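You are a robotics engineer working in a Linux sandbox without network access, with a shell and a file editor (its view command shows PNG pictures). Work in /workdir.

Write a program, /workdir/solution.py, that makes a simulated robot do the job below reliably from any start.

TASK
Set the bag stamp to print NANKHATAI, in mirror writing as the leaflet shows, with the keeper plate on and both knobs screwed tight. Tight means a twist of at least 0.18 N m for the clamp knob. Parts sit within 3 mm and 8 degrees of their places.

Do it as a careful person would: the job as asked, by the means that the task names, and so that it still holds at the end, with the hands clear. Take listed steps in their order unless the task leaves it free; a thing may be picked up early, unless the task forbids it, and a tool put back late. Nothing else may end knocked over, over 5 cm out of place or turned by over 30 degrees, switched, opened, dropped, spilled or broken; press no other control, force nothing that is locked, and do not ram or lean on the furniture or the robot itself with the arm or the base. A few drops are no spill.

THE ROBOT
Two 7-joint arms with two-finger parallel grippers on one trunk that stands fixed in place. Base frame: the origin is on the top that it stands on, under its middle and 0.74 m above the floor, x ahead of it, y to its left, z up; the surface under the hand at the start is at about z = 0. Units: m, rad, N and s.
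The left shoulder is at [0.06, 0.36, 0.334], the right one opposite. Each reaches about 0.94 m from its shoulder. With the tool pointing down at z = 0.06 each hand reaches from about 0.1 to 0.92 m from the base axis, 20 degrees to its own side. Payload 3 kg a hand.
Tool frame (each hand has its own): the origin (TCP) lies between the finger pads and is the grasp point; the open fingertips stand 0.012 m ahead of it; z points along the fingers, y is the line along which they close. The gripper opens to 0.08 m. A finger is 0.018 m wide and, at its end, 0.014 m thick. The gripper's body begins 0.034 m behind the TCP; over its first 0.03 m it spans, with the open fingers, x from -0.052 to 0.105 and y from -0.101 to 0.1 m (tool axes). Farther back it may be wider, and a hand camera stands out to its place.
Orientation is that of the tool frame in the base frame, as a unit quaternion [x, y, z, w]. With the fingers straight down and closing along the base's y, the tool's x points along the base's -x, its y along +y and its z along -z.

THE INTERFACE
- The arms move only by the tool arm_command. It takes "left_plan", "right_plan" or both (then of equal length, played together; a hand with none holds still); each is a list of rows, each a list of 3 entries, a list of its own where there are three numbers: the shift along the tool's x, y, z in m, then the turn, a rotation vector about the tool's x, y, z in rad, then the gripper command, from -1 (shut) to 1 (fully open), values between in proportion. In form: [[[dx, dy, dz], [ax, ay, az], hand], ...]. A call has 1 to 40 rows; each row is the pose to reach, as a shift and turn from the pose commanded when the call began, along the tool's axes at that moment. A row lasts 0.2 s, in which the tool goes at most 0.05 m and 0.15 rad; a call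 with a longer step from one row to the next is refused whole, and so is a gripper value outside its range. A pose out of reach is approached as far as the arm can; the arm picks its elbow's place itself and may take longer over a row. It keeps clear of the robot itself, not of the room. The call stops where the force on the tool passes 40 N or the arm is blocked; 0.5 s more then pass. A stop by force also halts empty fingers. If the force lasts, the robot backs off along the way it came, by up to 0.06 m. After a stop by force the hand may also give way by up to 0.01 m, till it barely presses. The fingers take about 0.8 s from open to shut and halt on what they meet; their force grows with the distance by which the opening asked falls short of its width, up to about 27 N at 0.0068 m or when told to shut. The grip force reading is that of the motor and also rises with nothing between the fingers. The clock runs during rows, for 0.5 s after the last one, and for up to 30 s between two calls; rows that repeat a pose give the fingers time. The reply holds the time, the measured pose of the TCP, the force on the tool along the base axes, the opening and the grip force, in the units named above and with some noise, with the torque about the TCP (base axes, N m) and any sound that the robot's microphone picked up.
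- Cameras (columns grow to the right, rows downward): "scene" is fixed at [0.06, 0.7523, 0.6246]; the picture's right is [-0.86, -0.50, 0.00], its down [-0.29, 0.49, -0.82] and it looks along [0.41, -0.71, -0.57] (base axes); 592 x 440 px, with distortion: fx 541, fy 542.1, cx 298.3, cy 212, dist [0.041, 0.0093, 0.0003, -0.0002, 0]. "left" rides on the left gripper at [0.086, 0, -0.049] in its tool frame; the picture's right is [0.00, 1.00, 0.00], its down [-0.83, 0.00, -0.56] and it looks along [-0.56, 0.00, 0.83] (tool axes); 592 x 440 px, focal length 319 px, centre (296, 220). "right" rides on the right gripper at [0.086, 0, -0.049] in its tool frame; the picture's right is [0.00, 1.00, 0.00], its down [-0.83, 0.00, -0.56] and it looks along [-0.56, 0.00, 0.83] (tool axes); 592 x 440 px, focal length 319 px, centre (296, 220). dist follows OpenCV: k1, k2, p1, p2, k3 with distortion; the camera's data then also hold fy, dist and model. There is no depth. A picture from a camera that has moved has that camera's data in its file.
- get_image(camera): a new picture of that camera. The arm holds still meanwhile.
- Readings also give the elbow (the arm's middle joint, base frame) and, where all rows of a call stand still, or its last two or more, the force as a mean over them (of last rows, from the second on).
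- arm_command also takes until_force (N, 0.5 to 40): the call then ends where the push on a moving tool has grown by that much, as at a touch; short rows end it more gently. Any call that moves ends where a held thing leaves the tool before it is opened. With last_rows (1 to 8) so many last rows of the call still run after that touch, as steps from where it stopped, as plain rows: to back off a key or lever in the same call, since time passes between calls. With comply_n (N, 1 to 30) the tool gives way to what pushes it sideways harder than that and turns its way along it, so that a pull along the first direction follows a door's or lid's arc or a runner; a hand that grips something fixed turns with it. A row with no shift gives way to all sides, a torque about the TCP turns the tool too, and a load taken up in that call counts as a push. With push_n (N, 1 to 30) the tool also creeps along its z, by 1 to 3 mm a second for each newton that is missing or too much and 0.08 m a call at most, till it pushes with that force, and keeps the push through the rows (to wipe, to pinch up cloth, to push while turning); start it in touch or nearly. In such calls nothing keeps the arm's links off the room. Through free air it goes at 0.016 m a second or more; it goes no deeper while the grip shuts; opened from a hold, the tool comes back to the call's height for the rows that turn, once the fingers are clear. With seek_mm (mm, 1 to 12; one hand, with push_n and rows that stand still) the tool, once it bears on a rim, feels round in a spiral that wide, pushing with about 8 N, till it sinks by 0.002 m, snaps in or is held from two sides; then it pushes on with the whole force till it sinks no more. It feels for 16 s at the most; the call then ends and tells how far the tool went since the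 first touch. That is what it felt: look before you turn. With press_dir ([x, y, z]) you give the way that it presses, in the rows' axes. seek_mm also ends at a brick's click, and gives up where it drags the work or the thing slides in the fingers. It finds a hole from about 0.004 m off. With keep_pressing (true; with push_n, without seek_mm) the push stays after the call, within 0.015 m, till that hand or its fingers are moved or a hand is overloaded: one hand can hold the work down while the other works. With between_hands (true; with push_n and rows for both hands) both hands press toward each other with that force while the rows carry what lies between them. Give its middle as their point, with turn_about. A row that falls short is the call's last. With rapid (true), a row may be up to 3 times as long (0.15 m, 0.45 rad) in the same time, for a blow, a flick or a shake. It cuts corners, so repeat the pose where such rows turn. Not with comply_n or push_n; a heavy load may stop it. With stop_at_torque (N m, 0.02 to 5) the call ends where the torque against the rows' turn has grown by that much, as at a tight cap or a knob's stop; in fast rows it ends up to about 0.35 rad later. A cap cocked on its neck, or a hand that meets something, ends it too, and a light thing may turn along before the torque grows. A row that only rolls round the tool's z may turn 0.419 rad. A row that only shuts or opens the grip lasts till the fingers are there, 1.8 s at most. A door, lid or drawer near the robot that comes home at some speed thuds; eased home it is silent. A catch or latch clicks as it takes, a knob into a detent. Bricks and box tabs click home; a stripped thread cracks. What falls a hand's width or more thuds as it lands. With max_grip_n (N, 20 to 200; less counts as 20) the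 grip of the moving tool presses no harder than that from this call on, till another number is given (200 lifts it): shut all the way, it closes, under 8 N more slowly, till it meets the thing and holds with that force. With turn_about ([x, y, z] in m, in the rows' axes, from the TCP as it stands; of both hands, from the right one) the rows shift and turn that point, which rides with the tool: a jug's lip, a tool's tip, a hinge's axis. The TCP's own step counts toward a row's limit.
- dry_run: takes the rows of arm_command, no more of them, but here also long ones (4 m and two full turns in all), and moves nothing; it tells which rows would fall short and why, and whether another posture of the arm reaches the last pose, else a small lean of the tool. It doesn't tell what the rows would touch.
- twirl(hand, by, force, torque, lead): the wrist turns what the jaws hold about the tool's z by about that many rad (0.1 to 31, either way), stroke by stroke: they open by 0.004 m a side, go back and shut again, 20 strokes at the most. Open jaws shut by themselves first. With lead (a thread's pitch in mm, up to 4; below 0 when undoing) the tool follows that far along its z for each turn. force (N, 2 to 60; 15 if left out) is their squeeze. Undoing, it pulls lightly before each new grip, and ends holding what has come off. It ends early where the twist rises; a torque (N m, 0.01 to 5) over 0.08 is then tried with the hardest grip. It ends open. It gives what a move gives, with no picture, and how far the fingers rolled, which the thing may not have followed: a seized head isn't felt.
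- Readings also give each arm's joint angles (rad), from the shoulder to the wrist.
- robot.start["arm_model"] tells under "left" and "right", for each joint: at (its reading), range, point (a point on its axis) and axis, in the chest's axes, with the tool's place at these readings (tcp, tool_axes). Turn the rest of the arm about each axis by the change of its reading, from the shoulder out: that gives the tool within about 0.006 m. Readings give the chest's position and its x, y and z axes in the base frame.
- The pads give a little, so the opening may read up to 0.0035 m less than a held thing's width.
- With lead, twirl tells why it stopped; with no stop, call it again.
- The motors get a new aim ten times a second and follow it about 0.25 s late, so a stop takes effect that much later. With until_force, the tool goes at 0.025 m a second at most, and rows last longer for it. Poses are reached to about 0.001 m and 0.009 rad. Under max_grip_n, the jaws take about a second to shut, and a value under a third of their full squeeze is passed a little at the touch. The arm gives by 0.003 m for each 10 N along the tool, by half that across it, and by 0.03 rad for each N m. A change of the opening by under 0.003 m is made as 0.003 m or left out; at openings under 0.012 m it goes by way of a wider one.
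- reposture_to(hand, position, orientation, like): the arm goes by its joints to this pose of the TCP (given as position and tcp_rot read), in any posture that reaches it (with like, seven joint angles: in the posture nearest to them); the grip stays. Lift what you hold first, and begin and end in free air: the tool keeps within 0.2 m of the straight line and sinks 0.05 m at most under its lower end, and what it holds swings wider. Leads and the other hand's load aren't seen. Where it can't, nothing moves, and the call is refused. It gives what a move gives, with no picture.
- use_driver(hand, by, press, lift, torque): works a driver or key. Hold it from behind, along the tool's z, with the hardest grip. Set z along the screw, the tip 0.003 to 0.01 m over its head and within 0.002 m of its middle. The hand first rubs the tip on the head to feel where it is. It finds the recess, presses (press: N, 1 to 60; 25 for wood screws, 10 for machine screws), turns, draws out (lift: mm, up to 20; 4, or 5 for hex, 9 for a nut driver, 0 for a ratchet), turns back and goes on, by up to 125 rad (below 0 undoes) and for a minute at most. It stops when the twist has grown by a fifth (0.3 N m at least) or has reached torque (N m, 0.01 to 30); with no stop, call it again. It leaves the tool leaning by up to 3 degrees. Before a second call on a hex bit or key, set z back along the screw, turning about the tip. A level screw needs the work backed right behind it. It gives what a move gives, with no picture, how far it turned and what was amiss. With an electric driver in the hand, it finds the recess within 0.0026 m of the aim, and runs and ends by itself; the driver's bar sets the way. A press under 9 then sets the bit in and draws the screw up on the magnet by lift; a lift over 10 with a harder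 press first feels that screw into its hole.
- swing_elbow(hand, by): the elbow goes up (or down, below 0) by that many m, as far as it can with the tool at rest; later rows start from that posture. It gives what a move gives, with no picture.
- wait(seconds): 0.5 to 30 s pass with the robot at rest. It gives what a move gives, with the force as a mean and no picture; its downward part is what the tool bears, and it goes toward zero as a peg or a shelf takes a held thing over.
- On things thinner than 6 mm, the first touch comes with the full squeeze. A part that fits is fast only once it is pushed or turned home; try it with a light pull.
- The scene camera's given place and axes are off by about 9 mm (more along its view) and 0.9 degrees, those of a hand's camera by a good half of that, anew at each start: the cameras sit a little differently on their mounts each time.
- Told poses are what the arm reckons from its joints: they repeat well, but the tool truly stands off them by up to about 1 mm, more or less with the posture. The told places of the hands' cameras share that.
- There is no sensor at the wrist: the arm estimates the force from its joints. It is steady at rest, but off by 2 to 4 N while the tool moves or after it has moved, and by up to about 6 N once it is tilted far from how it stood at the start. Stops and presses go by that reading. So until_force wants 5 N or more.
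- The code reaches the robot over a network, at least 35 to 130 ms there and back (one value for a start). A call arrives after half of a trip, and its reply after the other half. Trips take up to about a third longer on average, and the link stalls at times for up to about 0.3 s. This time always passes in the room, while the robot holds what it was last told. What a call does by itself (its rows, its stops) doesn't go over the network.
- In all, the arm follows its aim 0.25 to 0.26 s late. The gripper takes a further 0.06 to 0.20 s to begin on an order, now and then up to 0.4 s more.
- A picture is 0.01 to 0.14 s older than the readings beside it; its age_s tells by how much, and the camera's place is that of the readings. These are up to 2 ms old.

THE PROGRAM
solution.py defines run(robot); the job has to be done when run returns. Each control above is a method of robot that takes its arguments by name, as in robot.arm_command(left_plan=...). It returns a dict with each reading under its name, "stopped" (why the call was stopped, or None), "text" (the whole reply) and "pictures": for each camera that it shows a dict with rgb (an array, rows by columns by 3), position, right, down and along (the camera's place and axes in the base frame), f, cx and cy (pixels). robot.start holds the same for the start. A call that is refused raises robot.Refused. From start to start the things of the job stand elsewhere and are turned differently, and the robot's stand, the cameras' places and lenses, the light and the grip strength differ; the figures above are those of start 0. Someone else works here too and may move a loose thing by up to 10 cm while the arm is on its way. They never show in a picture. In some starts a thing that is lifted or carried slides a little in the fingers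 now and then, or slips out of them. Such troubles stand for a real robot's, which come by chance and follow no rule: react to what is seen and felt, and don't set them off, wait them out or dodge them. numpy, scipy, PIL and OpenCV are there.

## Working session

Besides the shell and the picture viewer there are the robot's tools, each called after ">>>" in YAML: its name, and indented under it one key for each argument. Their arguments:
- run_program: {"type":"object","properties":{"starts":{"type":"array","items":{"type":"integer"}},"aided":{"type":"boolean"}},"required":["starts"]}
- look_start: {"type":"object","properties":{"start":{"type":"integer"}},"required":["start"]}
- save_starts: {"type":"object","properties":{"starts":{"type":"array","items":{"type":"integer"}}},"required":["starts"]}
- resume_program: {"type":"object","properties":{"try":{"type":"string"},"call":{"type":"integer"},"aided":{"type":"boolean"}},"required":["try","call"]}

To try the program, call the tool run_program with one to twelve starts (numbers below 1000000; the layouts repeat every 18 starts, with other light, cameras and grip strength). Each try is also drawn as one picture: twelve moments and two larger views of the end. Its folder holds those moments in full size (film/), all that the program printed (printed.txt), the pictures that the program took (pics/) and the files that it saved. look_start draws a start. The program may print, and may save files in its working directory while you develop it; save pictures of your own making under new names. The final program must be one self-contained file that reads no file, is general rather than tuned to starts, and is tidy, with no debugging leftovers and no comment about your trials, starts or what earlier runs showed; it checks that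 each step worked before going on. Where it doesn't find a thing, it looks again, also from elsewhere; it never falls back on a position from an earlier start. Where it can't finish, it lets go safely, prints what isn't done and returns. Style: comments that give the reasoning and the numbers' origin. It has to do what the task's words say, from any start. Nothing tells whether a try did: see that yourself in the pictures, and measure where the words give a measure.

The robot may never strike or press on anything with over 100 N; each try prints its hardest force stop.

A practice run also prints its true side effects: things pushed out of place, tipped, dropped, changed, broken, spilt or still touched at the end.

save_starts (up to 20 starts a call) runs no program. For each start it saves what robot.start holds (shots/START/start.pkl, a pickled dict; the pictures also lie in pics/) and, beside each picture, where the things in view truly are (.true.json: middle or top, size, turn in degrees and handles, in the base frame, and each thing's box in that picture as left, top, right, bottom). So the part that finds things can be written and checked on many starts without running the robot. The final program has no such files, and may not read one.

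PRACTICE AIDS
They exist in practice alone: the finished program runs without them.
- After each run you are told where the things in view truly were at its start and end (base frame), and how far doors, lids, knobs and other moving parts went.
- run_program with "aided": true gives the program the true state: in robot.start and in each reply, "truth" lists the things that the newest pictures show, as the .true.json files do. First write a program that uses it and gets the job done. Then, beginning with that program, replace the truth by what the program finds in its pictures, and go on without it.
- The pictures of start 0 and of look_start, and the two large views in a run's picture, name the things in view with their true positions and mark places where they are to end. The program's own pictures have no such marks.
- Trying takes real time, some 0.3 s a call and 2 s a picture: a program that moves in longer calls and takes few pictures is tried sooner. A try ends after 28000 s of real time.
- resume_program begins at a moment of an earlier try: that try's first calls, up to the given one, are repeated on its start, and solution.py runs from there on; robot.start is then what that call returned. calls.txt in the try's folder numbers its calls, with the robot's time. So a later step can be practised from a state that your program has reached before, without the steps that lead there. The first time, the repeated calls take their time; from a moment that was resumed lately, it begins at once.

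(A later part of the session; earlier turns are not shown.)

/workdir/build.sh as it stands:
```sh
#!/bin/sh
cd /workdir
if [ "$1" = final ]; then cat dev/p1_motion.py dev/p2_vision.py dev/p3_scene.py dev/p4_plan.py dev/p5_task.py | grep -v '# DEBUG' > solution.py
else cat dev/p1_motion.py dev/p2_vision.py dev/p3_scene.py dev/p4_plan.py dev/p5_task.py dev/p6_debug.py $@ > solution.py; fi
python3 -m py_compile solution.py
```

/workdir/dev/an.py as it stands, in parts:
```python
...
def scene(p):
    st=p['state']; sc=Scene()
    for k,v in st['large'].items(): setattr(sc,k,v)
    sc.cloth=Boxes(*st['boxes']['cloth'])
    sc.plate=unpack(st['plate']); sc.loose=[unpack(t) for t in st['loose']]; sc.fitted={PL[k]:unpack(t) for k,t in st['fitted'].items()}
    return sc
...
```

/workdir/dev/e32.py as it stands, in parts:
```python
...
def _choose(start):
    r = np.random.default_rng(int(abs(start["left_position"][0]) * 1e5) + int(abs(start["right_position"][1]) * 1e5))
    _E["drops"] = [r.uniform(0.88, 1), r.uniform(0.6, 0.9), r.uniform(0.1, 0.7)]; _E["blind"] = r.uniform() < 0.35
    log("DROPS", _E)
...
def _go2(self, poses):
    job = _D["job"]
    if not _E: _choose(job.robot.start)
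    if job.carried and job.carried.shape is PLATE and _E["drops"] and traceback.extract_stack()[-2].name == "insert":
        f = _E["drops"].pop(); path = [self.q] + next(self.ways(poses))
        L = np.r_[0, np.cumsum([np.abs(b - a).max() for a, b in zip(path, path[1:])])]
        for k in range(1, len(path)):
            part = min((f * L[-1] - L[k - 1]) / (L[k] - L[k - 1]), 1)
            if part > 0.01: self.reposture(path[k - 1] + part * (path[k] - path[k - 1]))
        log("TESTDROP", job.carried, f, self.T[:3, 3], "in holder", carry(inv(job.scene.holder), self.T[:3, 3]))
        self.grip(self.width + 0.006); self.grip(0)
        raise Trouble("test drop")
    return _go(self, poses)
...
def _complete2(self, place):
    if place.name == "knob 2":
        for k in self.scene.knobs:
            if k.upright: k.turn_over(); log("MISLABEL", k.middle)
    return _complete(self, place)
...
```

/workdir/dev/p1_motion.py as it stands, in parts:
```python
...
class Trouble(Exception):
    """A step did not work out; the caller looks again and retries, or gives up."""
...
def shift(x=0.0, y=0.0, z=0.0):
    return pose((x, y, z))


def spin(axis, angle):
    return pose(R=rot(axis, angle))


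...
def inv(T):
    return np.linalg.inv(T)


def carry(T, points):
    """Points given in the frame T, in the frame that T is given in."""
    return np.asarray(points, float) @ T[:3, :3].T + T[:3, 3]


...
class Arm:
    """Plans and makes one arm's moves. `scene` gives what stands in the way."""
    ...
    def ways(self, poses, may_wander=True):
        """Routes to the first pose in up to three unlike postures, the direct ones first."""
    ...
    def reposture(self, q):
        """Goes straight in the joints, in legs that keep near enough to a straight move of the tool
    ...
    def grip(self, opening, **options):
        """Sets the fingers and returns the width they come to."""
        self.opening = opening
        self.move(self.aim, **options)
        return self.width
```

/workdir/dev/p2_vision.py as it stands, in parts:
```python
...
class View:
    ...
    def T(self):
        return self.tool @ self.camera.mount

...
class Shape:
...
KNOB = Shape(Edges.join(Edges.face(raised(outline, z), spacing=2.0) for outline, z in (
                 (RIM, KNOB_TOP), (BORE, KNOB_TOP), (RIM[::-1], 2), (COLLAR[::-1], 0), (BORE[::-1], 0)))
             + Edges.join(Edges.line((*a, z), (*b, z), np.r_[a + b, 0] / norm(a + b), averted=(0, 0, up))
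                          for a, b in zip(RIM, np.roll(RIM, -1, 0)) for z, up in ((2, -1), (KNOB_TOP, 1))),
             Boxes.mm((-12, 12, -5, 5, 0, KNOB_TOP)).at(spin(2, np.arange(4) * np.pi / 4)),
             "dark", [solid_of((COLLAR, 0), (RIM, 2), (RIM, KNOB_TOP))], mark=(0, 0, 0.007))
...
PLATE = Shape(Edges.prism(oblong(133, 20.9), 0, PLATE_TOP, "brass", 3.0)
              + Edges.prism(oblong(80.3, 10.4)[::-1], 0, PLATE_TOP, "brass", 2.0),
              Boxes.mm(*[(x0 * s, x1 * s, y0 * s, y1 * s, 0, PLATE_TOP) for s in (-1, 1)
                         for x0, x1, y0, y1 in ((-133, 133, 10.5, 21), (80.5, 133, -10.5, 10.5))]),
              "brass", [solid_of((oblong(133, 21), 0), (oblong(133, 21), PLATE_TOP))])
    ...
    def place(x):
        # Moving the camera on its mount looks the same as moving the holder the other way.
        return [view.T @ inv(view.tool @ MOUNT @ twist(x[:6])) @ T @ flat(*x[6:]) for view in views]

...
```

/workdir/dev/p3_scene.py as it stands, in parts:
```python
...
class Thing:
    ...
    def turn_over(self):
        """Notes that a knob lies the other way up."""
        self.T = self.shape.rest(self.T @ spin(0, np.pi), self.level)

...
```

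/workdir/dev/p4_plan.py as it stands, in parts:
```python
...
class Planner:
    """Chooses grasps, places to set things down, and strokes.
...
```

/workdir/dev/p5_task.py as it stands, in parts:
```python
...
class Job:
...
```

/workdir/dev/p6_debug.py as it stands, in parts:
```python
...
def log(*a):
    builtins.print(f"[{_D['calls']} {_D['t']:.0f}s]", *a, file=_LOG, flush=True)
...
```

```bash
cd /workdir && sed -n 1,340p dev/p2_vision.py
```

```text
# ----------------------------------------------------------------------------------------------
# Pictures
# ----------------------------------------------------------------------------------------------

# Where the hand camera is said to sit; its axes are the picture's right, down and along.
CAMERA_LEAN = 34.2 * DEG
MOUNT = shift(0.086, 0, -0.0485) @ spin(1, -CAMERA_LEAN) @ spin(2, np.pi / 2)


def ramp(x, zero, one):
    return np.clip((x - zero) / (one - zero), 0, 1).astype(np.float32)


def blur(image, sigma):
    return cv2.GaussianBlur(image, (0, 0), sigma)


def sample(image, px):
    """The image at these (column, row) places, interpolated."""
    px = np.asarray(px, np.float32)
    grid = px.reshape(len(px), -1, 2)
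    out = cv2.remap(image, grid, None, cv2.INTER_LINEAR, borderMode=cv2.BORDER_REPLICATE)
    return out.reshape(px.shape[:-1] + image.shape[2:])


def fixed(px):
    """Pixel places in sixteenths, as OpenCV draws them."""
    return np.clip(np.rint(px * 16), -1e6, 1e6).astype(np.int32)


def fill_hull(image, px, value):
    cv2.fillConvexPoly(image, cv2.convexHull(fixed(px)), value, shift=4)


class Camera:
    """What is learnt about a hand camera: where it really sits, and how it shows the table's wood."""

    def __init__(self):
        self.mount = MOUNT
        self.wood = None


class View:
    """A picture of a hand camera, with maps of how much each pixel looks like each material.

    The maps come from the ratios green/red and blue/green, counted from those of the wood, since
    ratios hardly change with shade. In logs, grey things lie at (0.21, 0.33), the green board at
    (0.55, 0.09), brass at (-0.03, -0.75) and the blocks' cream at (0.10, 0.08). Sunlight shifts
    all of them by up to 0.07, so cream is counted from the wood close by.
    """

    def __init__(self, picture, camera, in_hand):
        self.camera, self.f = camera, picture["f"]
        self.centre = np.array([picture["cx"], picture["cy"]]) - 0.5
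        axes = np.column_stack([picture[k] for k in ("right", "down", "along")])
        self.tool = pose(picture["position"], Rotation.from_matrix(axes).as_matrix()) @ inv(MOUNT)
        self.in_hand = in_hand.grown(0.001).at(self.tool)
        self.rgb = blur(picture["rgb"].astype(np.float32), 0.6) + 2
        self.size = np.array(self.rgb.shape[1::-1])
        r, g, b = np.log(blur(self.rgb, 0.6)).transpose(2, 0, 1)
        u, v = g - r, b - g
        if camera.wood is None:
            wood = (u < -0.1) & (u > -0.6) & (v < -0.2) & (v > -0.7)
            camera.wood = np.median(u[wood]), np.median(v[wood])
        u, v = u - camera.wood[0], v - camera.wood[1]
        red = ramp(u, -0.2, -0.6)
        wood = (np.abs(u) < 0.1) & (np.abs(v) < 0.15)
        light = g - np.median(g[wood] if wood.mean() > 0.03 else g)
        # An opening wider than a block takes the blocks off the wood.
        filled = np.where(blur((u < -0.1).astype(np.float32), 2) > 0.03, 1, blur(u, 2))
        ground = ndimage.grey_opening(filled, 75).clip(-0.1, 0.04)
        grey = ramp(v, 0.08, 0.22) * ramp(u, 0.0, 0.1) * ramp(u, 0.46, 0.36)
        # Where red and cream blend, and where a block's side mirrors the wood in front of
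        # something grey, the ratios are those of wood; both count as cream.
        pale = ramp(u - ground, 0.02, 0.06) * ramp(u + v, 0.46, 0.32)
        cream = np.maximum.reduce([pale, ndimage.grey_closing(blur(grey, 1), 61) - grey,
                                   ndimage.grey_dilation(red, 5) * ramp(u + v, 0.3, 0.15)])
        maps = {
            "wood": wood,
            "grey": grey,
            "dark": grey * ramp(light, -0.1, -0.4),
            "green": ramp(u - 0.62 * v, 0.15, 0.35) * ramp(u, 0.2, 0.4),
            "brass": ramp(v, -0.25, -0.55) * ramp(u, -0.35, -0.2),
            "pale": pale * ramp(g - ndimage.grey_opening(blur(g, 2), 75), 0.05, 0.15),
            "cream": cream * (1 - red),
            "red": red,
        }
        self.maps = {cue: np.uint8(255 * image) for cue, image in maps.items()}

    def amount(self, cue, px):
        """How much these places look like the material, from 0 to 1."""
        return sample(self.maps[cue], px) / np.float32(255)

    @property
    def T(self):
        return self.tool @ self.camera.mount

    @property
    def eye(self):
        return self.T[:3, 3]

    def depth(self, points):
        return (points - self.eye) @ self.T[:3, 2]

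    def project(self, points):
        T = self.T
        p = (points - T[:3, 3]) @ T[:3, :3]
        return p[..., :2] / np.maximum(p[..., 2:], 1e-3) * self.f + self.centre

    def on_plane(self, px, z):
        """Where the rays through these pixels meet the level z."""
        px = np.asarray(px, float)
        rays = np.concatenate([(px - self.centre) / self.f, np.ones_like(px[..., :1])], -1)
        rays = rays @ self.T[:3, :3].T
        return self.eye + rays * (z - self.eye[2]) / np.minimum(rays[..., 2:], -1e-3)

    def shows(self, points, hidden=NOTHING, margin=3):
        """Which points lie in the picture, and not behind the hand or those boxes."""
        px = self.project(points)
        inside = ((px > margin) & (px < self.size - 1 - margin)).all(-1)
        return inside & ~(self.in_hand + hidden).hide(self.eye, points)

    def steepness(self, point):
        """The sine of the angle at which the camera looks down on the point."""
        return (self.eye[2] - point[2]) / norm(self.eye - point)


# ----------------------------------------------------------------------------------------------
# The shapes of the things, in mm as measured in calibrated pictures; z = 0 is their underside
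# ----------------------------------------------------------------------------------------------

@dataclass
class Edges:
    """Points along a shape's edges.

    Each has the edge's direction, the normal of the face that it bounds, the normal of a face that
    must be turned away for it to count (or zero), and the map that is high on its face and low
    beside it ("" for any contrast).
    """
    points: np.ndarray
    along: np.ndarray
    normal: np.ndarray
    averted: np.ndarray
    cue: np.ndarray

    @staticmethod
    def line(a, b, normal, cue="", averted=(0, 0, 0), spacing=2.5):
        """From a to b, which runs counterclockwise round the face; corners are left out."""
        a, b = np.array(a, float), np.array(b, float)
        count = max(1, round(norm(b - a) / spacing))
        points = a + np.outer((np.arange(count) + 0.5) / count, b - a)
        each = lambda v: np.tile(np.array(v, float), (count, 1))
        return Edges(points * MM, each((b - a) / norm(b - a)), each(normal), each(averted),
                     np.full(count, cue, object))

    @staticmethod
    def face(corners, cue="", spacing=2.5):
        """Round a flat face whose corners are given counterclockwise."""
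        corners = np.array(corners, float)
        normal = np.cross(corners, np.roll(corners, -1, 0)).sum(0)
        return Edges.join(Edges.line(a, b, normal / norm(normal), cue, spacing=spacing)
                          for a, b in zip(corners, np.roll(corners, -1, 0)))

    @staticmethod
    def prism(outline, z0, z1, cue, spacing=2.5):
        """Where an upright prism of one colour stands out: its top or bottom edge, by the view."""
        lines, up = [], np.array([0, 0, 1.0])
        for a, b in zip(outline, np.roll(outline, -1, 0)):
            wall = np.cross(np.r_[b - a, 0], up) / norm(b - a)
            for p, q, z, normal, averted in ((a, b, z1, up, wall), (b, a, z1, wall, up),
                                             (a, b, z0, wall, -up)):
                lines.append(Edges.line((*p, z), (*q, z), normal, cue, averted, spacing))
        return Edges.join(lines)

    @staticmethod
    def join(parts):
        return Edges(*map(np.concatenate, zip(*(vars(part).values() for part in parts))))

    def __add__(self, other):
        return Edges.join([self, other])

    def __getitem__(self, which):
        return Edges(*(values[which] for values in vars(self).values()))

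    def at(self, T):
        directions = (v @ T[:3, :3].T for v in (self.along, self.normal, self.averted))
        return Edges(carry(T, self.points), *directions, self.cue)


@dataclass
class Shape:
    """Edges to fit, boxes to keep clear of, and convex parts to paint in the colour `cue`.

    A block also has its letter's outlines. `mark` is the point that a blob of colour gives away.
    """
    edges: Edges
    solid: Boxes
    cue: str = ""
    parts: list = field(default_factory=list)
    glyph: list = field(default_factory=list)
    mark: tuple = (0, 0, 0)

    @property
    def corners(self):
        return np.vstack(self.parts)

    def middle(self, T):
        return carry(T, self.solid.T[:, :3, 3].mean(0))

    def rest(self, T, level):
        """The pose T, raised or lowered till the shape touches that level."""
        return shift(z=level - carry(T, self.corners)[:, 2].min()) @ T


def oblong(x, y):
    return np.array([(-x, -y), (x, -y), (x, y), (-x, y)], float)


def circle(radius, count=24):
    angles = np.arange(count) * 2 * np.pi / count
    return radius * np.c_[np.cos(angles), np.sin(angles)]


def raised(outline, z):
    return np.c_[outline, np.full(len(outline), z)]


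def solid_of(*layers):
    """The corners of a convex part, from pairs of an outline and its height."""
    return np.vstack([raised(outline, z) for outline, z in layers]) * MM


WORD = "NANKHATAI"
TYPE_HEIGHT, BODY_TOP, FOOT_TOP = 31, 28, 10

# The mirrored letters as seen from above with their tops toward +y; holes run clockwise.
GLYPHS = {
    "N": [[(-6, -8), (-3.3, -8), (3.4, 1.8), (3.4, -8), (6, -8), (6, 8), (3.3, 8), (-3.4, -1.8),
           (-3.4, 8), (-6, 8)]],
    "A": [[(-6, -8), (-3.3, -8), (-2.2, -4), (2.2, -4), (3.3, -8), (6, -8), (6, -6.7), (1.3, 8),
           (-1.3, 8), (-6, -6.7)], [(-1.3, -1.4), (0, 2), (1.3, -1.4)]],
    "K": [[(-6, 5.3), (0.8, -0.3), (-6, -6), (-6, -8), (-3.3, -8), (3.4, -2.7), (3.4, -8), (6, -8),
           (6, 8), (3.4, 8), (3.4, 2.5), (-3.3, 8), (-6, 8)]],
    "H": [[(-6, -8), (-3.4, -8), (-3.4, -1.3), (3.4, -1.3), (3.4, -8), (6, -8), (6, 8), (3.4, 8),
           (3.4, 1.3), (-3.4, 1.3), (-3.4, 8), (-6, 8)]],
    "T": [[(-1.3, -8), (1.3, -8), (1.3, 5.5), (6, 5.5), (6, 8), (-6, 8), (-6, 5.5), (-1.3, 5.5)]],
    "I": [oblong(1.3, 8)],
    "L": [[(-6, -8), (6, -8), (6, 8), (3.4, 8), (3.4, -5.5), (-6, -5.5)]],
    "E": [[(-6, -8), (6, -8), (6, 8), (-6, 8), (-6, 5.5), (3.4, 5.5), (3.4, 1.3), (-4, 1.3),
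           (-4, -1.3), (3.4, -1.3), (3.4, -5.5), (-6, -5.5)]],
}
SAME_UPSIDE_DOWN = "NHI"
HALF_TURN = spin(2, np.pi)


def block_shape(glyph):
    """A block: a foot 14 x 24 with a chamfer below, a body 14 x 19 with a bevel, and the letter."""
    profile = [(-12, 1.5), (12, 1.5), (12, 10), (9.5, 10), (9.5, 27), (-9.5, 27), (-9.5, 10), (-12, 10)]
    half = Edges.face([(7, y, z) for y, z in profile])
    for y, z0, z1 in ((12, 1.5, 10), (9.5, 10, 27)):
        half += Edges.face([(7, y, z0), (-7, y, z0), (-7, y, z1), (7, y, z1)])
    for a, b, wall in (((7, 12, 10), (-7, 12, 10), (0, 1, 0)), ((7, 9.5, 27), (-7, 9.5, 27), (0, 1, 0)),
                       ((7, -9.5, 27), (7, 9.5, 27), (1, 0, 0))):
        half += Edges.line(a, b, (0, 0, 1), averted=wall)
    edges = half + half.at(HALF_TURN) + Edges.face(raised(oblong(5.5, 10.5)[::-1], 0))
    glyph = [np.array(outline, float) for outline in glyph]
    for outline in glyph:
        edges += Edges.prism(outline, BODY_TOP, TYPE_HEIGHT, "red", 2.0)
    parts = [solid_of((oblong(5.5, 10.5), 0), (oblong(7, 12), 1.5), (oblong(7, 12), FOOT_TOP)),
             solid_of((oblong(7, 9.5), FOOT_TOP), (oblong(7, 9.5), 27), (oblong(6, 8.5), BODY_TOP))]
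    solid = Boxes.mm((-7, 7, -12, 12, 0, FOOT_TOP), (-7, 7, -9.5, 9.5, FOOT_TOP, TYPE_HEIGHT))
    return Shape(edges, solid, "cream", parts, glyph, (0, 0, 0.0295))


BLOCKS = {letter: block_shape(glyph) for letter, glyph in GLYPHS.items()}
BLANK = block_shape([])     # a block whose letter is not known
BEVEL = Edges.face(raised(oblong(6, 8.5), BODY_TOP))    # its upper edge, which only shows close up

# A knob is a knurled disc with a threaded hole right through and a collar 2 mm high beneath.
KNOB_TOP, RIM, COLLAR, BORE = 12, circle(12.6), circle(7), circle(3.2, 12)
KNOB = Shape(Edges.join(Edges.face(raised(outline, z), spacing=2.0) for outline, z in (
                 (RIM, KNOB_TOP), (BORE, KNOB_TOP), (RIM[::-1], 2), (COLLAR[::-1], 0), (BORE[::-1], 0)))
             + Edges.join(Edges.line((*a, z), (*b, z), np.r_[a + b, 0] / norm(a + b), averted=(0, 0, up))
                          for a, b in zip(RIM, np.roll(RIM, -1, 0)) for z, up in ((2, -1), (KNOB_TOP, 1))),
             Boxes.mm((-12, 12, -5, 5, 0, KNOB_TOP)).at(spin(2, np.arange(4) * np.pi / 4)),
             "dark", [solid_of((COLLAR, 0), (RIM, 2), (RIM, KNOB_TOP))], mark=(0, 0, 0.007))

# The holder has nine pockets 18 mm apart and 10 mm deep between bevelled dividers, and two studs.
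HOLDER_TOP, POCKET_FLOOR, PITCH, STUD_X, STUD_TOP = 18, 8, 18, 115, 33
HOLDER = Shape(Edges.face(raised(oblong(133, 26), HOLDER_TOP), "grey", 3.0),
               Boxes.mm((-133, 133, -26, 26, 0, HOLDER_TOP),
                        *[(x - 3, x + 3, -3, 3, HOLDER_TOP, STUD_TOP) for x in (-STUD_X, STUD_X)]))
HOLLOW = Boxes.mm((-133, 133, -26, 26, 0, POCKET_FLOOR),      # the holder without its dividers
                  *[(x0 * s, x1 * s, y0 * s, y1 * s, 0, HOLDER_TOP) for s in (-1, 1)
                    for x0, x1, y0, y1 in ((-133, 133, 12.5, 26), (79.5, 133, -12.5, 12.5))])
DIVIDERS = Edges.join(Edges.line((x + dx, -10, z), (x + dx, 10, z), normal, spacing=4.0)
                      for x in (np.arange(8) - 3.5) * PITCH
                      for dx, z, normal in ((0.5, 18, (0, 0, 1)), (1.5, 17, (0.7, 0, 0.7))))
POCKETS = Shape(HOLDER.edges + DIVIDERS + DIVIDERS.at(HALF_TURN), HOLLOW)

PLATE_TOP = 4
PLATE = Shape(Edges.prism(oblong(133, 20.9), 0, PLATE_TOP, "brass", 3.0)
              + Edges.prism(oblong(80.3, 10.4)[::-1], 0, PLATE_TOP, "brass", 2.0),
              Boxes.mm(*[(x0 * s, x1 * s, y0 * s, y1 * s, 0, PLATE_TOP) for s in (-1, 1)
                         for x0, x1, y0, y1 in ((-133, 133, 10.5, 21), (80.5, 133, -10.5, 10.5))]),
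              "brass", [solid_of((oblong(133, 21), 0), (oblong(133, 21), PLATE_TOP))])
RAIL = 0.0105       # the width of the strips to both sides of the plate's window
RESTS = Boxes.mm(*[(x - 5, x + 5, -30, 30, -12, 0) for x in (-70, 70)])   # under the plate at first
RESTS_TOP = 20

MAT = Shape(Edges.prism(oblong(110, 110), 0, 8, "grey", 5.0), Boxes.mm((-110, 110, -110, 110, 0, 8)))
BOARD = Shape(Edges.prism(oblong(140, 85), 0, 8, "green", 5.0), Boxes.mm((-140, 140, -85, 85, 0, 8)))

# The leaflet is an A3 sheet that leans back by 27 degrees from its foot line, which runs along y.
LEAFLET = Shape(Edges.face([(0, 210, 0), (0, -210, 0), (135, -210, 265), (135, 210, 265)], "grey", 5.0),
                Boxes.mm((0.5, 12, -211, 211, 0, 298)).at(spin(1, 27 * DEG))
                + Boxes.mm((70, 195, -211, 211, 0, 130)))


# ----------------------------------------------------------------------------------------------
# Fitting a shape's edges to pictures
# ----------------------------------------------------------------------------------------------

def find_edges(view, edges, T, reach, hidden):
    """Looks up to `reach` pixels to both sides of each visible edge point for the edge.

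    Returns the points' indices, the places found, the directions looked in, and how many points
    should have been visible. Far off, the material's map guides; close by, colour steps are sharper.
    """
    points = carry(T, edges.points)
    sight = (view.eye - points) / norm(view.eye - points)[:, None]
    own = sight @ T[:3, :3]
    index = np.flatnonzero((np.sum(own * edges.normal, 1) > 0.12) & (np.sum(own * edges.averted, 1) < 0.08))
    index = index[view.shows(points[index] + 0.002 * sight[index], hidden)]
    if not len(index):
        return index, np.zeros((0, 2)), np.zeros((0, 2)), 0
    px = view.project(points[index])
    tangent = view.project(points[index] + 1e-4 * edges.along[index] @ T[:3, :3].T) - px
```

```bash
cd /workdir && sed -n 340,680p dev/p2_vision.py
```

```text
    tangent = view.project(points[index] + 1e-4 * edges.along[index] @ T[:3, :3].T) - px
    tangent /= np.maximum(norm(tangent), 1e-9)[:, None]
    outward = np.c_[-tangent[:, 1], tangent[:, 0]]
    offsets = np.arange(-reach - 1.5, reach + 1.6, 0.5)
    places = (px[:, None, None] + offsets[:, None, None] * outward[:, None, None]
              + np.array([-1.5, 0, 1.5])[:, None] * tangent[:, None, None])
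    colour = sample(view.rgb, places).mean(2)
    step = norm(colour[:, 4:] - colour[:, :-4]) / (norm(colour.mean(1))[:, None] + 30)
    for cue in set(edges.cue[index]) - {""}:
        these = edges.cue[index] == cue
        level = view.amount(cue, places[these]).mean(2)
        fall = np.maximum(level[:, :-4] - level[:, 4:], 0)
        # A map's edge lies a little off where a bright neighbour bleeds over; that of brass by 1.5 px.
        about = ndimage.maximum_filter1d(fall, 7 if cue == "brass" else 3)
        step[these] = fall * 0.3 if reach > 3 else step[these] * (0.15 + about)
    offsets = offsets[2:-2]
    peak = (step[:, 1:-1] >= step[:, :-2]) & (step[:, 1:-1] > step[:, 2:])
    liked = step[:, 1:-1] * peak * np.exp(-0.5 * (offsets[1:-1] / (reach + 0.5)) ** 2)
    k, rows = liked.argmax(1) + 1, np.arange(len(index))
    left, top, right = step[rows, k - 1], step[rows, k], step[rows, k + 1]
    found = offsets[k] + 0.25 * (right - left) / np.maximum(2 * top - left - right, 1e-9)
    good = liked.max(1) > 0.025
    return index[good], (px + found[:, None] * outward)[good], outward[good], len(index)


def fit_edges(views, shape, place, spread, reaches, others=NOTHING):
    """Robust least squares over a few numbers, all starting at 0, that place a shape in pictures.

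    place(numbers) gives the shape's pose, or one for each view; spread tells how far off each
    number may be; others are further boxes that hide edges. Returns the numbers, the share of the
    visible edge points that found their edge, and how many did.
    """
    spread = np.asarray(spread, float)
    poses = lambda x: np.broadcast_to(place(x), (len(views), 4, 4))
    x = np.zeros(len(spread))
    for reach in reaches:
        # The shape's own boxes are shrunk a little, so that they don't hide their own edges.
        inner = shape.solid.grown(-0.001)
        found = [find_edges(view, shape.edges, T, reach, inner.at(T) + others)
                 for view, T in zip(views, poses(x))]

        def misses(x):
            return np.concatenate([
                np.sum((view.project(carry(T, shape.edges.points[index])) - px) * outward, 1)
                for view, T, (index, px, outward, _) in zip(views, poses(x), found)])

        miss = misses(x)
        J = np.column_stack([(misses(x + d) - miss) / 1e-3 for d in np.diag(spread * 1e-3)])
        change = np.zeros(len(x))
        for scale in np.maximum(reach * np.array([1, 0.5, 0.3, 0.2, 0.2]), 0.5):
            # Neighbouring points err alike, so each counts as good to 1.5 px against the spread.
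            weight = 1 / (1 + ((miss + J @ change) / scale) ** 2) ** 2 / 1.5 ** 2
            change = -np.linalg.solve(J.T * weight @ J + np.eye(len(x)), J.T * weight @ miss + x / spread)
        x = x + change * spread
    # An edge counts as found within a pixel, or close up within the shapes' own accuracy.
    near = [np.full(len(f[0]), max(1, 0.00055 * view.f / norm(view.eye - T[:3, 3])))
            for view, T, f in zip(views, poses(x), found)]
    hits = int(np.sum(np.abs(misses(x)) < np.concatenate(near)))
    return x, hits / max(sum(f[3] for f in found), 1), hits


def fit_level(views, shape, T, reaches, others=NOTHING, spread=(0.008, 0.008, 0.0002, 0.1)):
    """Fits a shape that may slide and turn on its support. Returns the pose, share and hits."""
    about = shift(*shape.middle(T))
    place = lambda x: about @ flat(*x) @ inv(about) @ T
    x, share, hits = fit_edges(views, shape, place, spread, reaches, others)
    return place(x), share, hits


def fit_held(view, shape, held):
    """Where a held thing really is, in tool axes; also the share and number of edge points found.

    The pads fix its side and two of its turns. It may have turned about their axis and slid between
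    them, above all downward. One view tells little along the line of sight, so the thing is taken
    to sit as before unless a fit that lets it slide is clearly better.
    """
    down = view.tool[2, :3] * [-1, 0, -1]
    down /= norm(down)
    across = np.cross([0, 1, 0], down)
    if shape.cue == "cream":
        shape = replace(shape, edges=shape.edges + BEVEL)
    reaches = [16, 10, 6, 4, 3] if shape is PLATE else [6, 4, 3, 2]     # the plate comes very close

    def fit(slid, tilted, spread):
        def moved(x):
            slide = (slid + x[0]) * down + x[1] * across + [0, x[2], 0]
            return shift(*slide) @ twist(np.r_[0, 0, 0, x[3:] + [0, tilted, 0]]) @ held

        x, share, hits = fit_edges([view], shape, lambda x: view.tool @ moved(x), spread, reaches)
        return moved(x), share, hits

    quality = lambda found: found[1] * found[2]
    stayed = fit(0, 0, [0.0005, 0.0003, 0.0007, 0.015, 0.005, 0.015])
    slid = max((fit(by, tilt * DEG, [0.003, 0.002, 0.0007, 0.015, 0.06, 0.015])
                for by in (0, 0.003, 0.006, 0.009) for tilt in (0, -4, 4)), key=quality)
    return slid if quality(slid) > 1.25 * quality(stayed) else stayed


def fit_holder(view, shape, T, others):
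    """Refits the holder in a close view. Its dividers show several edges side by side, so the fit
    starts from several places along it."""
    spread = (0.003, 0.003, 0.0003, 0.03)
    fits = [fit_level([view], shape, T @ shift(dx * MM, 0, -T[2, 3]), reaches, others, spread)
            for dx, reaches in ((0, [14, 8, 4, 2, 2]), *[(dx, [5, 3, 2, 2]) for dx in (0, -1.2, 1.2, -2.5, 2.5)])]
    return max(fits, key=lambda fit: fit[1] * fit[2])


def calibrate(camera, views, T):
    """Finds where the camera sits, and the holder with it, from views of it from all sides."""
    def place(x):
        # Moving the camera on its mount looks the same as moving the holder the other way.
        return [view.T @ inv(view.tool @ MOUNT @ twist(x[:6])) @ T @ flat(*x[6:]) for view in views]

    # The mounts are said to be off by some 5 mm, more along the view, and by half a degree.
    spread = [0.005, 0.005, 0.008] + [0.5 * DEG] * 3 + [0.01, 0.01, 1e-5, 0.06]
    camera.mount = MOUNT
    x, share, _ = fit_edges(views, HOLDER, place, spread, [20, 20, 14, 8, 5, 3, 2, 2])
    camera.mount = MOUNT @ twist(x[:6])
    return T @ flat(*x[6:]), share


# ----------------------------------------------------------------------------------------------
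# Finding large things in a map of the table
# ----------------------------------------------------------------------------------------------

CELL = 0.004
GRID = np.stack(np.meshgrid(np.arange(0.06, 0.74, CELL), np.arange(-0.68, 0.72, CELL), indexing="ij"), -1)


def table_map(views, cue, z):
    """A map on the level z from above: 1 where the material is, -1 where not, 0 where unseen."""
    points = raised(GRID.reshape(-1, 2), z)
    total, weights = np.zeros(len(points)), np.full(len(points), 1e-9)
    for view in views:
        weight = view.shows(points) / norm(points - view.eye) ** 6
        px = view.project(points).reshape(GRID.shape)
        total += weight * (sample(blur(view.maps[cue], 1.2), px).ravel() / 127.5 - 1)
        weights += weight
    return (total / weights).reshape(GRID.shape[:2]).astype(np.float32)


def match_map(image, inside, border, yaws):
    """The place and turn at which the map is high in one rectangle and low in the rest of a larger.

    Both are (x0, x1, y0, y1) in mm. Returns x, y, yaw and a score that is 1 for a perfect match.
    """
    half = int(np.hypot(np.abs(border[:2]).max(), np.abs(border[2:]).max()) * MM / CELL) + 1
    offsets = (np.indices((2 * half + 1,) * 2).transpose(1, 2, 0) - half) * CELL / MM
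    best = (0, 0, 0, -1)
    for yaw in yaws:
        x, y = (offsets @ rot(2, yaw)[:2, :2]).transpose(2, 0, 1)
        core, whole = ((x > a) & (x < b) & (y > c) & (y < d) for a, b, c, d in (inside, border))
        kernel = (core / core.sum() - (whole & ~core) / (whole & ~core).sum()) / 2
        score = cv2.filter2D(image, -1, kernel, borderType=cv2.BORDER_CONSTANT)
        if score.max() > best[3]:
            best = (*GRID[np.unravel_index(score.argmax(), score.shape)], yaw, score.max())
    return best


def find_oblong(views, shape, cue, x, y, z, least=0.4):
    """A thing of one colour with these half sizes and its top at z (mm), or None."""
    *place, yaw, score = match_map(table_map(views, cue, z * MM), (-x, x, -y, y),
                                   (-x - 14, x + 14, -y - 14, y + 14), np.arange(0, 180, 3) * DEG)
    top = shape.edges.points[:, 2].max()
    return flat(*place, z * MM - top, yaw) if score > least else None


def find_plate(views, others=NOTHING):
    """The plate wherever it lies, from views from two sides; or None. It counts as level unless a
    tilt fits clearly better."""
    T = find_oblong(views, PLATE, "brass", 133, 21, 20)
    if T is None:
        return None

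    def fit(start, tilt):
        x, share, _ = fit_edges(views, PLATE, lambda x: start @ twist(x), [0.01, 0.01, 0.015, tilt, tilt, 0.06],
                                [24, 16, 10, 6, 4, 3, 2, 2], others)
        return share, start @ twist(x)

    level = fit(T, 1e-4)
    tilted = max((fit(T @ spin(0, roll * DEG), 0.1) for roll in (0, -25, 25)), key=lambda found: found[0])
    share, T = tilted if tilted[0] > max(level[0] + 0.08, 0.68) else level
    return T if share > 0.45 else None


def find_leaflet(views):
    """The leaflet's foot line: paper behind it, and none before it or to its sides."""
    x, y, yaw, score = match_map(table_map(views, "grey", 0), (0, 50, -212, 212),
                                 (-24, 50, -260, 260), np.arange(-21, 22, 3) * DEG)
    return flat(x, y, 0, yaw) if score > 0.4 else None


# ----------------------------------------------------------------------------------------------
# Finding blocks and knobs by painting them
# ----------------------------------------------------------------------------------------------

RED_WEIGHT = 2.5    # red is told more surely than cream, whose sides take on the wood's colour


class Patch:
    """A square of a view round a point, `half` mm to each side, at `fine` pixels to the mm.

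    `body` and `red` tell for each pixel how it speaks for (1) or against (-1) the shape's colour and
    red; both are 0 outside the picture, behind the hand and on the `known` things. `letter` is what
    it says for a letter's field, which need not be red all over.
    """

    def __init__(self, view, point, cue, half, fine, known=NOTHING):
        self.view, self.size = view, int(2 * half * fine)
        self.scale = fine * view.depth(point) / MM / view.f
        self.origin = view.project(point) - self.size / 2 / self.scale
        px = self.origin + np.stack(np.meshgrid(*[np.arange(self.size)] * 2), -1) / self.scale
        self.seen = ((px > 0) & (px < view.size - 1)).all(-1).astype(np.float32)
        for corners in (view.in_hand + known.near(point, 0.06)).corners:
            fill_hull(self.seen, self.project(corners), 0)
        self.body, self.red = ((2 * view.amount(c, px) - 1) * self.seen for c in (cue, "red"))
        self.letter = np.maximum(RED_WEIGHT * self.red, self.body).clip(min=-0.5)

    def project(self, points):
        return (self.view.project(points) - self.origin) * self.scale

    def paint(self, shape, T):
        """An image that is 1 on the shape's body and 2 on its letter."""
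        image = np.zeros((self.size, self.size), np.uint8)

        def letter():
            for z in np.linspace(BODY_TOP, TYPE_HEIGHT, 3):
                outlines = [self.project(carry(T, raised(line, z) * MM)) for line in shape.glyph]
                cv2.fillPoly(image, [fixed(px) for px in outlines], 2, shift=4)

        faces_camera = carry(inv(T), self.view.eye)[2] > BODY_TOP * MM
        if shape.glyph and not faces_camera:
            letter()
        for part in shape.parts:
            fill_hull(image, self.project(carry(T, part)), 1)
        if shape.glyph and faces_camera:
            letter()
        return image

    def evidence(self, shape, T):
        """The sum of what speaks for the shape there, and the number of pixels seen of it."""
        image = self.paint(shape, T)
        return np.array([self.body[image == 1].sum() + self.letter[image == 2].sum(),
                         self.seen[image > 0].sum() + 1])


LETTER_FIELD = block_shape([oblong(6.5, 8.5)])

# What a blob of each colour may give away: a block's letter, a block whose letter faces away, a knob.
ANY_LETTER = block_shape([oblong(6, 8)])
SOUGHT = {"red": ANY_LETTER, "pale": replace(ANY_LETTER, mark=(0, 0, 0.013)), "dark": KNOB}

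# How a thing may lie, and whether it then leans on something. A block stands, lies on its broad
# side, or on its narrow side with the letter 8 degrees down, as its foot is the wider part.
BLOCK_LIES = ([(np.eye(4), False), (spin(1, np.pi / 2), False), (spin(0, 98 * DEG), False),
               (spin(0, np.pi), False)]
              + [(spin(axis, angle * DEG), True) for axis in (0, 1) for angle in (25, 62, 118)]
              + [(spin(1, np.pi / 2) @ spin(2, angle * DEG), True) for angle in (-28, 28)])
KNOB_LIES = [(np.eye(4), False), (spin(0, np.pi / 2), False), (spin(0, 20 * DEG), True),
             (spin(0, 40 * DEG), True)]


def guess_poses(view, px, shape, level, known):
    """For each way that the thing at this blob may lie, the pose that matches best and whether it
    leans; the best first."""
    is_block = shape is not KNOB
    patch = Patch(view, view.on_plane(px, level + 0.015), shape.cue, 46 if is_block else 34, 0.8, known)
    steps = np.array(list(itertools.product(range(-7, 8), repeat=2)))
    moved = np.array([np.roll([patch.body, patch.letter], -step, (2, 1)).ravel() for step in steps])
    guesses = []
    for lie, leans in BLOCK_LIES if is_block else KNOB_LIES:
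        poses, paintings = [], []
        for yaw in np.arange(0, 360, 10 if is_block else 30) * DEG:
            T = shape.rest(spin(2, yaw) @ lie, level)
            mark = carry(T, shape.mark)
            poses.append(shift(*view.on_plane(px, mark[2]) - mark) @ T)
            image = patch.paint(shape, poses[-1])
            paintings.append(np.ravel([image == 1, image == 2]))
        scores = np.array(paintings, np.float32) @ moved.T
        k, step = np.unravel_index(scores.argmax(), scores.shape)
        mark = carry(poses[k], shape.mark)
        T = shift(*view.on_plane(px + steps[step] / patch.scale, mark[2]) - mark) @ poses[k]
        guesses.append((scores.max(), T, leans))
    return [guess[1:] for guess in sorted(guesses, key=lambda guess: -guess[0])]


def fit_lying(views, shape, T, level, leans, reaches, others=NOTHING):
    """Fits a small thing that touches the level; only a leaning one may change its tilt."""
    about, tilt = shift(*shape.middle(T)), 0.2 if leans else 1e-4
    place = lambda x: shape.rest(about @ twist(np.r_[x[:2], 0, x[2:]]) @ inv(about) @ T, level)
    x, share, hits = fit_edges(views, shape, place, [0.003, 0.003, tilt, tilt, 0.15], reaches, others)
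    return place(x), share, hits


def shows_collar(view, middle):
    """Whether the knob there lies collar up. The collar's near wall then draws an arc on its top that
    is some 10 % darker than the face to both sides; a plain top varies by 3 % at most."""
    towards = view.eye - middle
    angles = np.arctan2(towards[1], towards[0]) + np.arange(-60, 61, 10) * DEG
    arcs = np.multiply.outer(np.arange(4.5, 10.1, 0.5), np.c_[np.cos(angles), np.sin(angles), 0 * angles])
    light = np.log(sample(view.rgb, view.project(middle + (arcs + [0, 0, KNOB_TOP / 2]) * MM))).mean((1, 2))
    return (np.minimum(light[:-6], light[6:]) - light[3:-3]).max() > 0.055


def read_letter(views, T):
    """The letter whose outline correlates best with the red on a block, and the block's pose with
    that letter's top toward +y; also that correlation and its lead over the next best reading.

    Pictures disagree by up to a millimetre, so each may shift by that much.
    """
    readings = [(letter, turned) for letter in BLOCKS
                for turned in ([T] if letter in SAME_UPSIDE_DOWN else [T, T @ HALF_TURN])]
    scores, weights = np.zeros(len(readings)), 1e-9
    for view in views:
        patch = Patch(view, carry(T, BLANK.mark), "cream", 18, 3)
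        field = (patch.paint(LETTER_FIELD, T) == 2) & (patch.seen > 0)
        if field.sum() < 0.7 * (patch.paint(LETTER_FIELD, T) == 2).sum() + 100:
            continue
        drawn = [blur((patch.paint(BLOCKS[letter], turned) == 2).astype(np.float32), patch.scale)[field]
                 for letter, turned in readings]
        shown = [np.roll(patch.red, step, (0, 1))[field]
                 for step in itertools.product(range(-4, 5), repeat=2)]
        drawn, shown = (a - a.mean(1, keepdims=True) for a in map(np.array, (drawn, shown)))
        weight = field.sum() / patch.scale ** 2
        scores += weight * (drawn @ shown.T / (np.outer(norm(drawn), norm(shown)) + 1e-6)).max(1)
        weights += weight
    second, best = np.argsort(scores)[-2:]
    return *readings[best], scores[best] / weights, (scores[best] - scores[second]) / weights
```

```bash
cd /workdir && cat > dev/e33.py <<'EOF'


# ---- stress test: plate drops and an upside-down knob ----
PATIENCE = 2100
_E = {}
def _choose(start):
    r = np.random.default_rng(int(abs(start["left_position"][0]) * 1e5) + int(abs(start["right_position"][1]) * 1e5))
    _E["drops"] = [r.uniform(0.2, 1), r.uniform(0.7, 1)]; _E["blind"] = r.uniform() < 0.35
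    log("DROPS", _E)
_go = Arm.go
def _go2(self, poses):
    job = _D["job"]
    if not _E: _choose(job.robot.start)
    if job.carried and job.carried.shape is PLATE and _E["drops"] and traceback.extract_stack()[-2].name == "insert":
        f = _E["drops"].pop(); path = [self.q] + next(self.ways(poses))
        L = np.r_[0, np.cumsum([np.abs(b - a).max() for a, b in zip(path, path[1:])])]
        for k in range(1, len(path)):
            part = min((f * L[-1] - L[k - 1]) / (L[k] - L[k - 1]), 1)
            if part > 0.01: self.reposture(path[k - 1] + part * (path[k] - path[k - 1]))
        log("TESTDROP", job.carried, f, self.T[:3, 3], "in holder", carry(inv(job.scene.holder), self.T[:3, 3]))
        self.grip(self.width + 0.006); self.grip(0)
        raise Trouble("test drop")
    return _go(self, poses)
Arm.go = _go2
_shows = shows_collar
def shows_collar(view, middle):
    r = _shows(view, middle)
    if r: log("COLLAR", middle, "blind" * _E.get("blind", 0))
    return r and not (_E.get("blind") and not _E.get("felt"))
_complete = Job.complete
def _complete2(self, place):
    if place.name == "knob 2":
        _E["flip"] = 1
        for k in self.scene.knobs:
            if k.upright: k.turn_over(); log("MISLABEL", k.middle)
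    return _complete(self, place)
Job.complete = _complete2
_grasp = Planner.grasp
def _grasp2(self, arm, thing, seats=None):
    if _E.get("flip") and thing.shape is KNOB and abs(thing.T[2, 2]) < 0.3:
        about = shift(*carry(thing.T, [0, 0, 0.007]))
        thing.T = about @ spin(2, np.pi) @ inv(about) @ thing.T
        _E["flip"] = 0; log("MISLABEL on side", thing.middle)
    return _grasp(self, arm, thing, seats)
Planner.grasp = _grasp2
class _Skip(Exception): pass
def _skip(self, *a): raise _Skip()
Job.turn_home = _skip
_screw = Job.screw
def _screw2(self, place):
    if place.name == "knob 1": return self.tight.append(place)
    try: _screw(self, place)
    except _Skip: self.tight.append(place)
    except Trouble: _E["felt"] = 1; raise
Job.screw = _screw2
EOF
./build.sh dev/e33.py && echo ok; nproc; free -g
```

```text
ok
2
               total        used        free      shared  buff/cache   available
Mem:               3           0           3           0           0           3
Swap:              0           0           0
```

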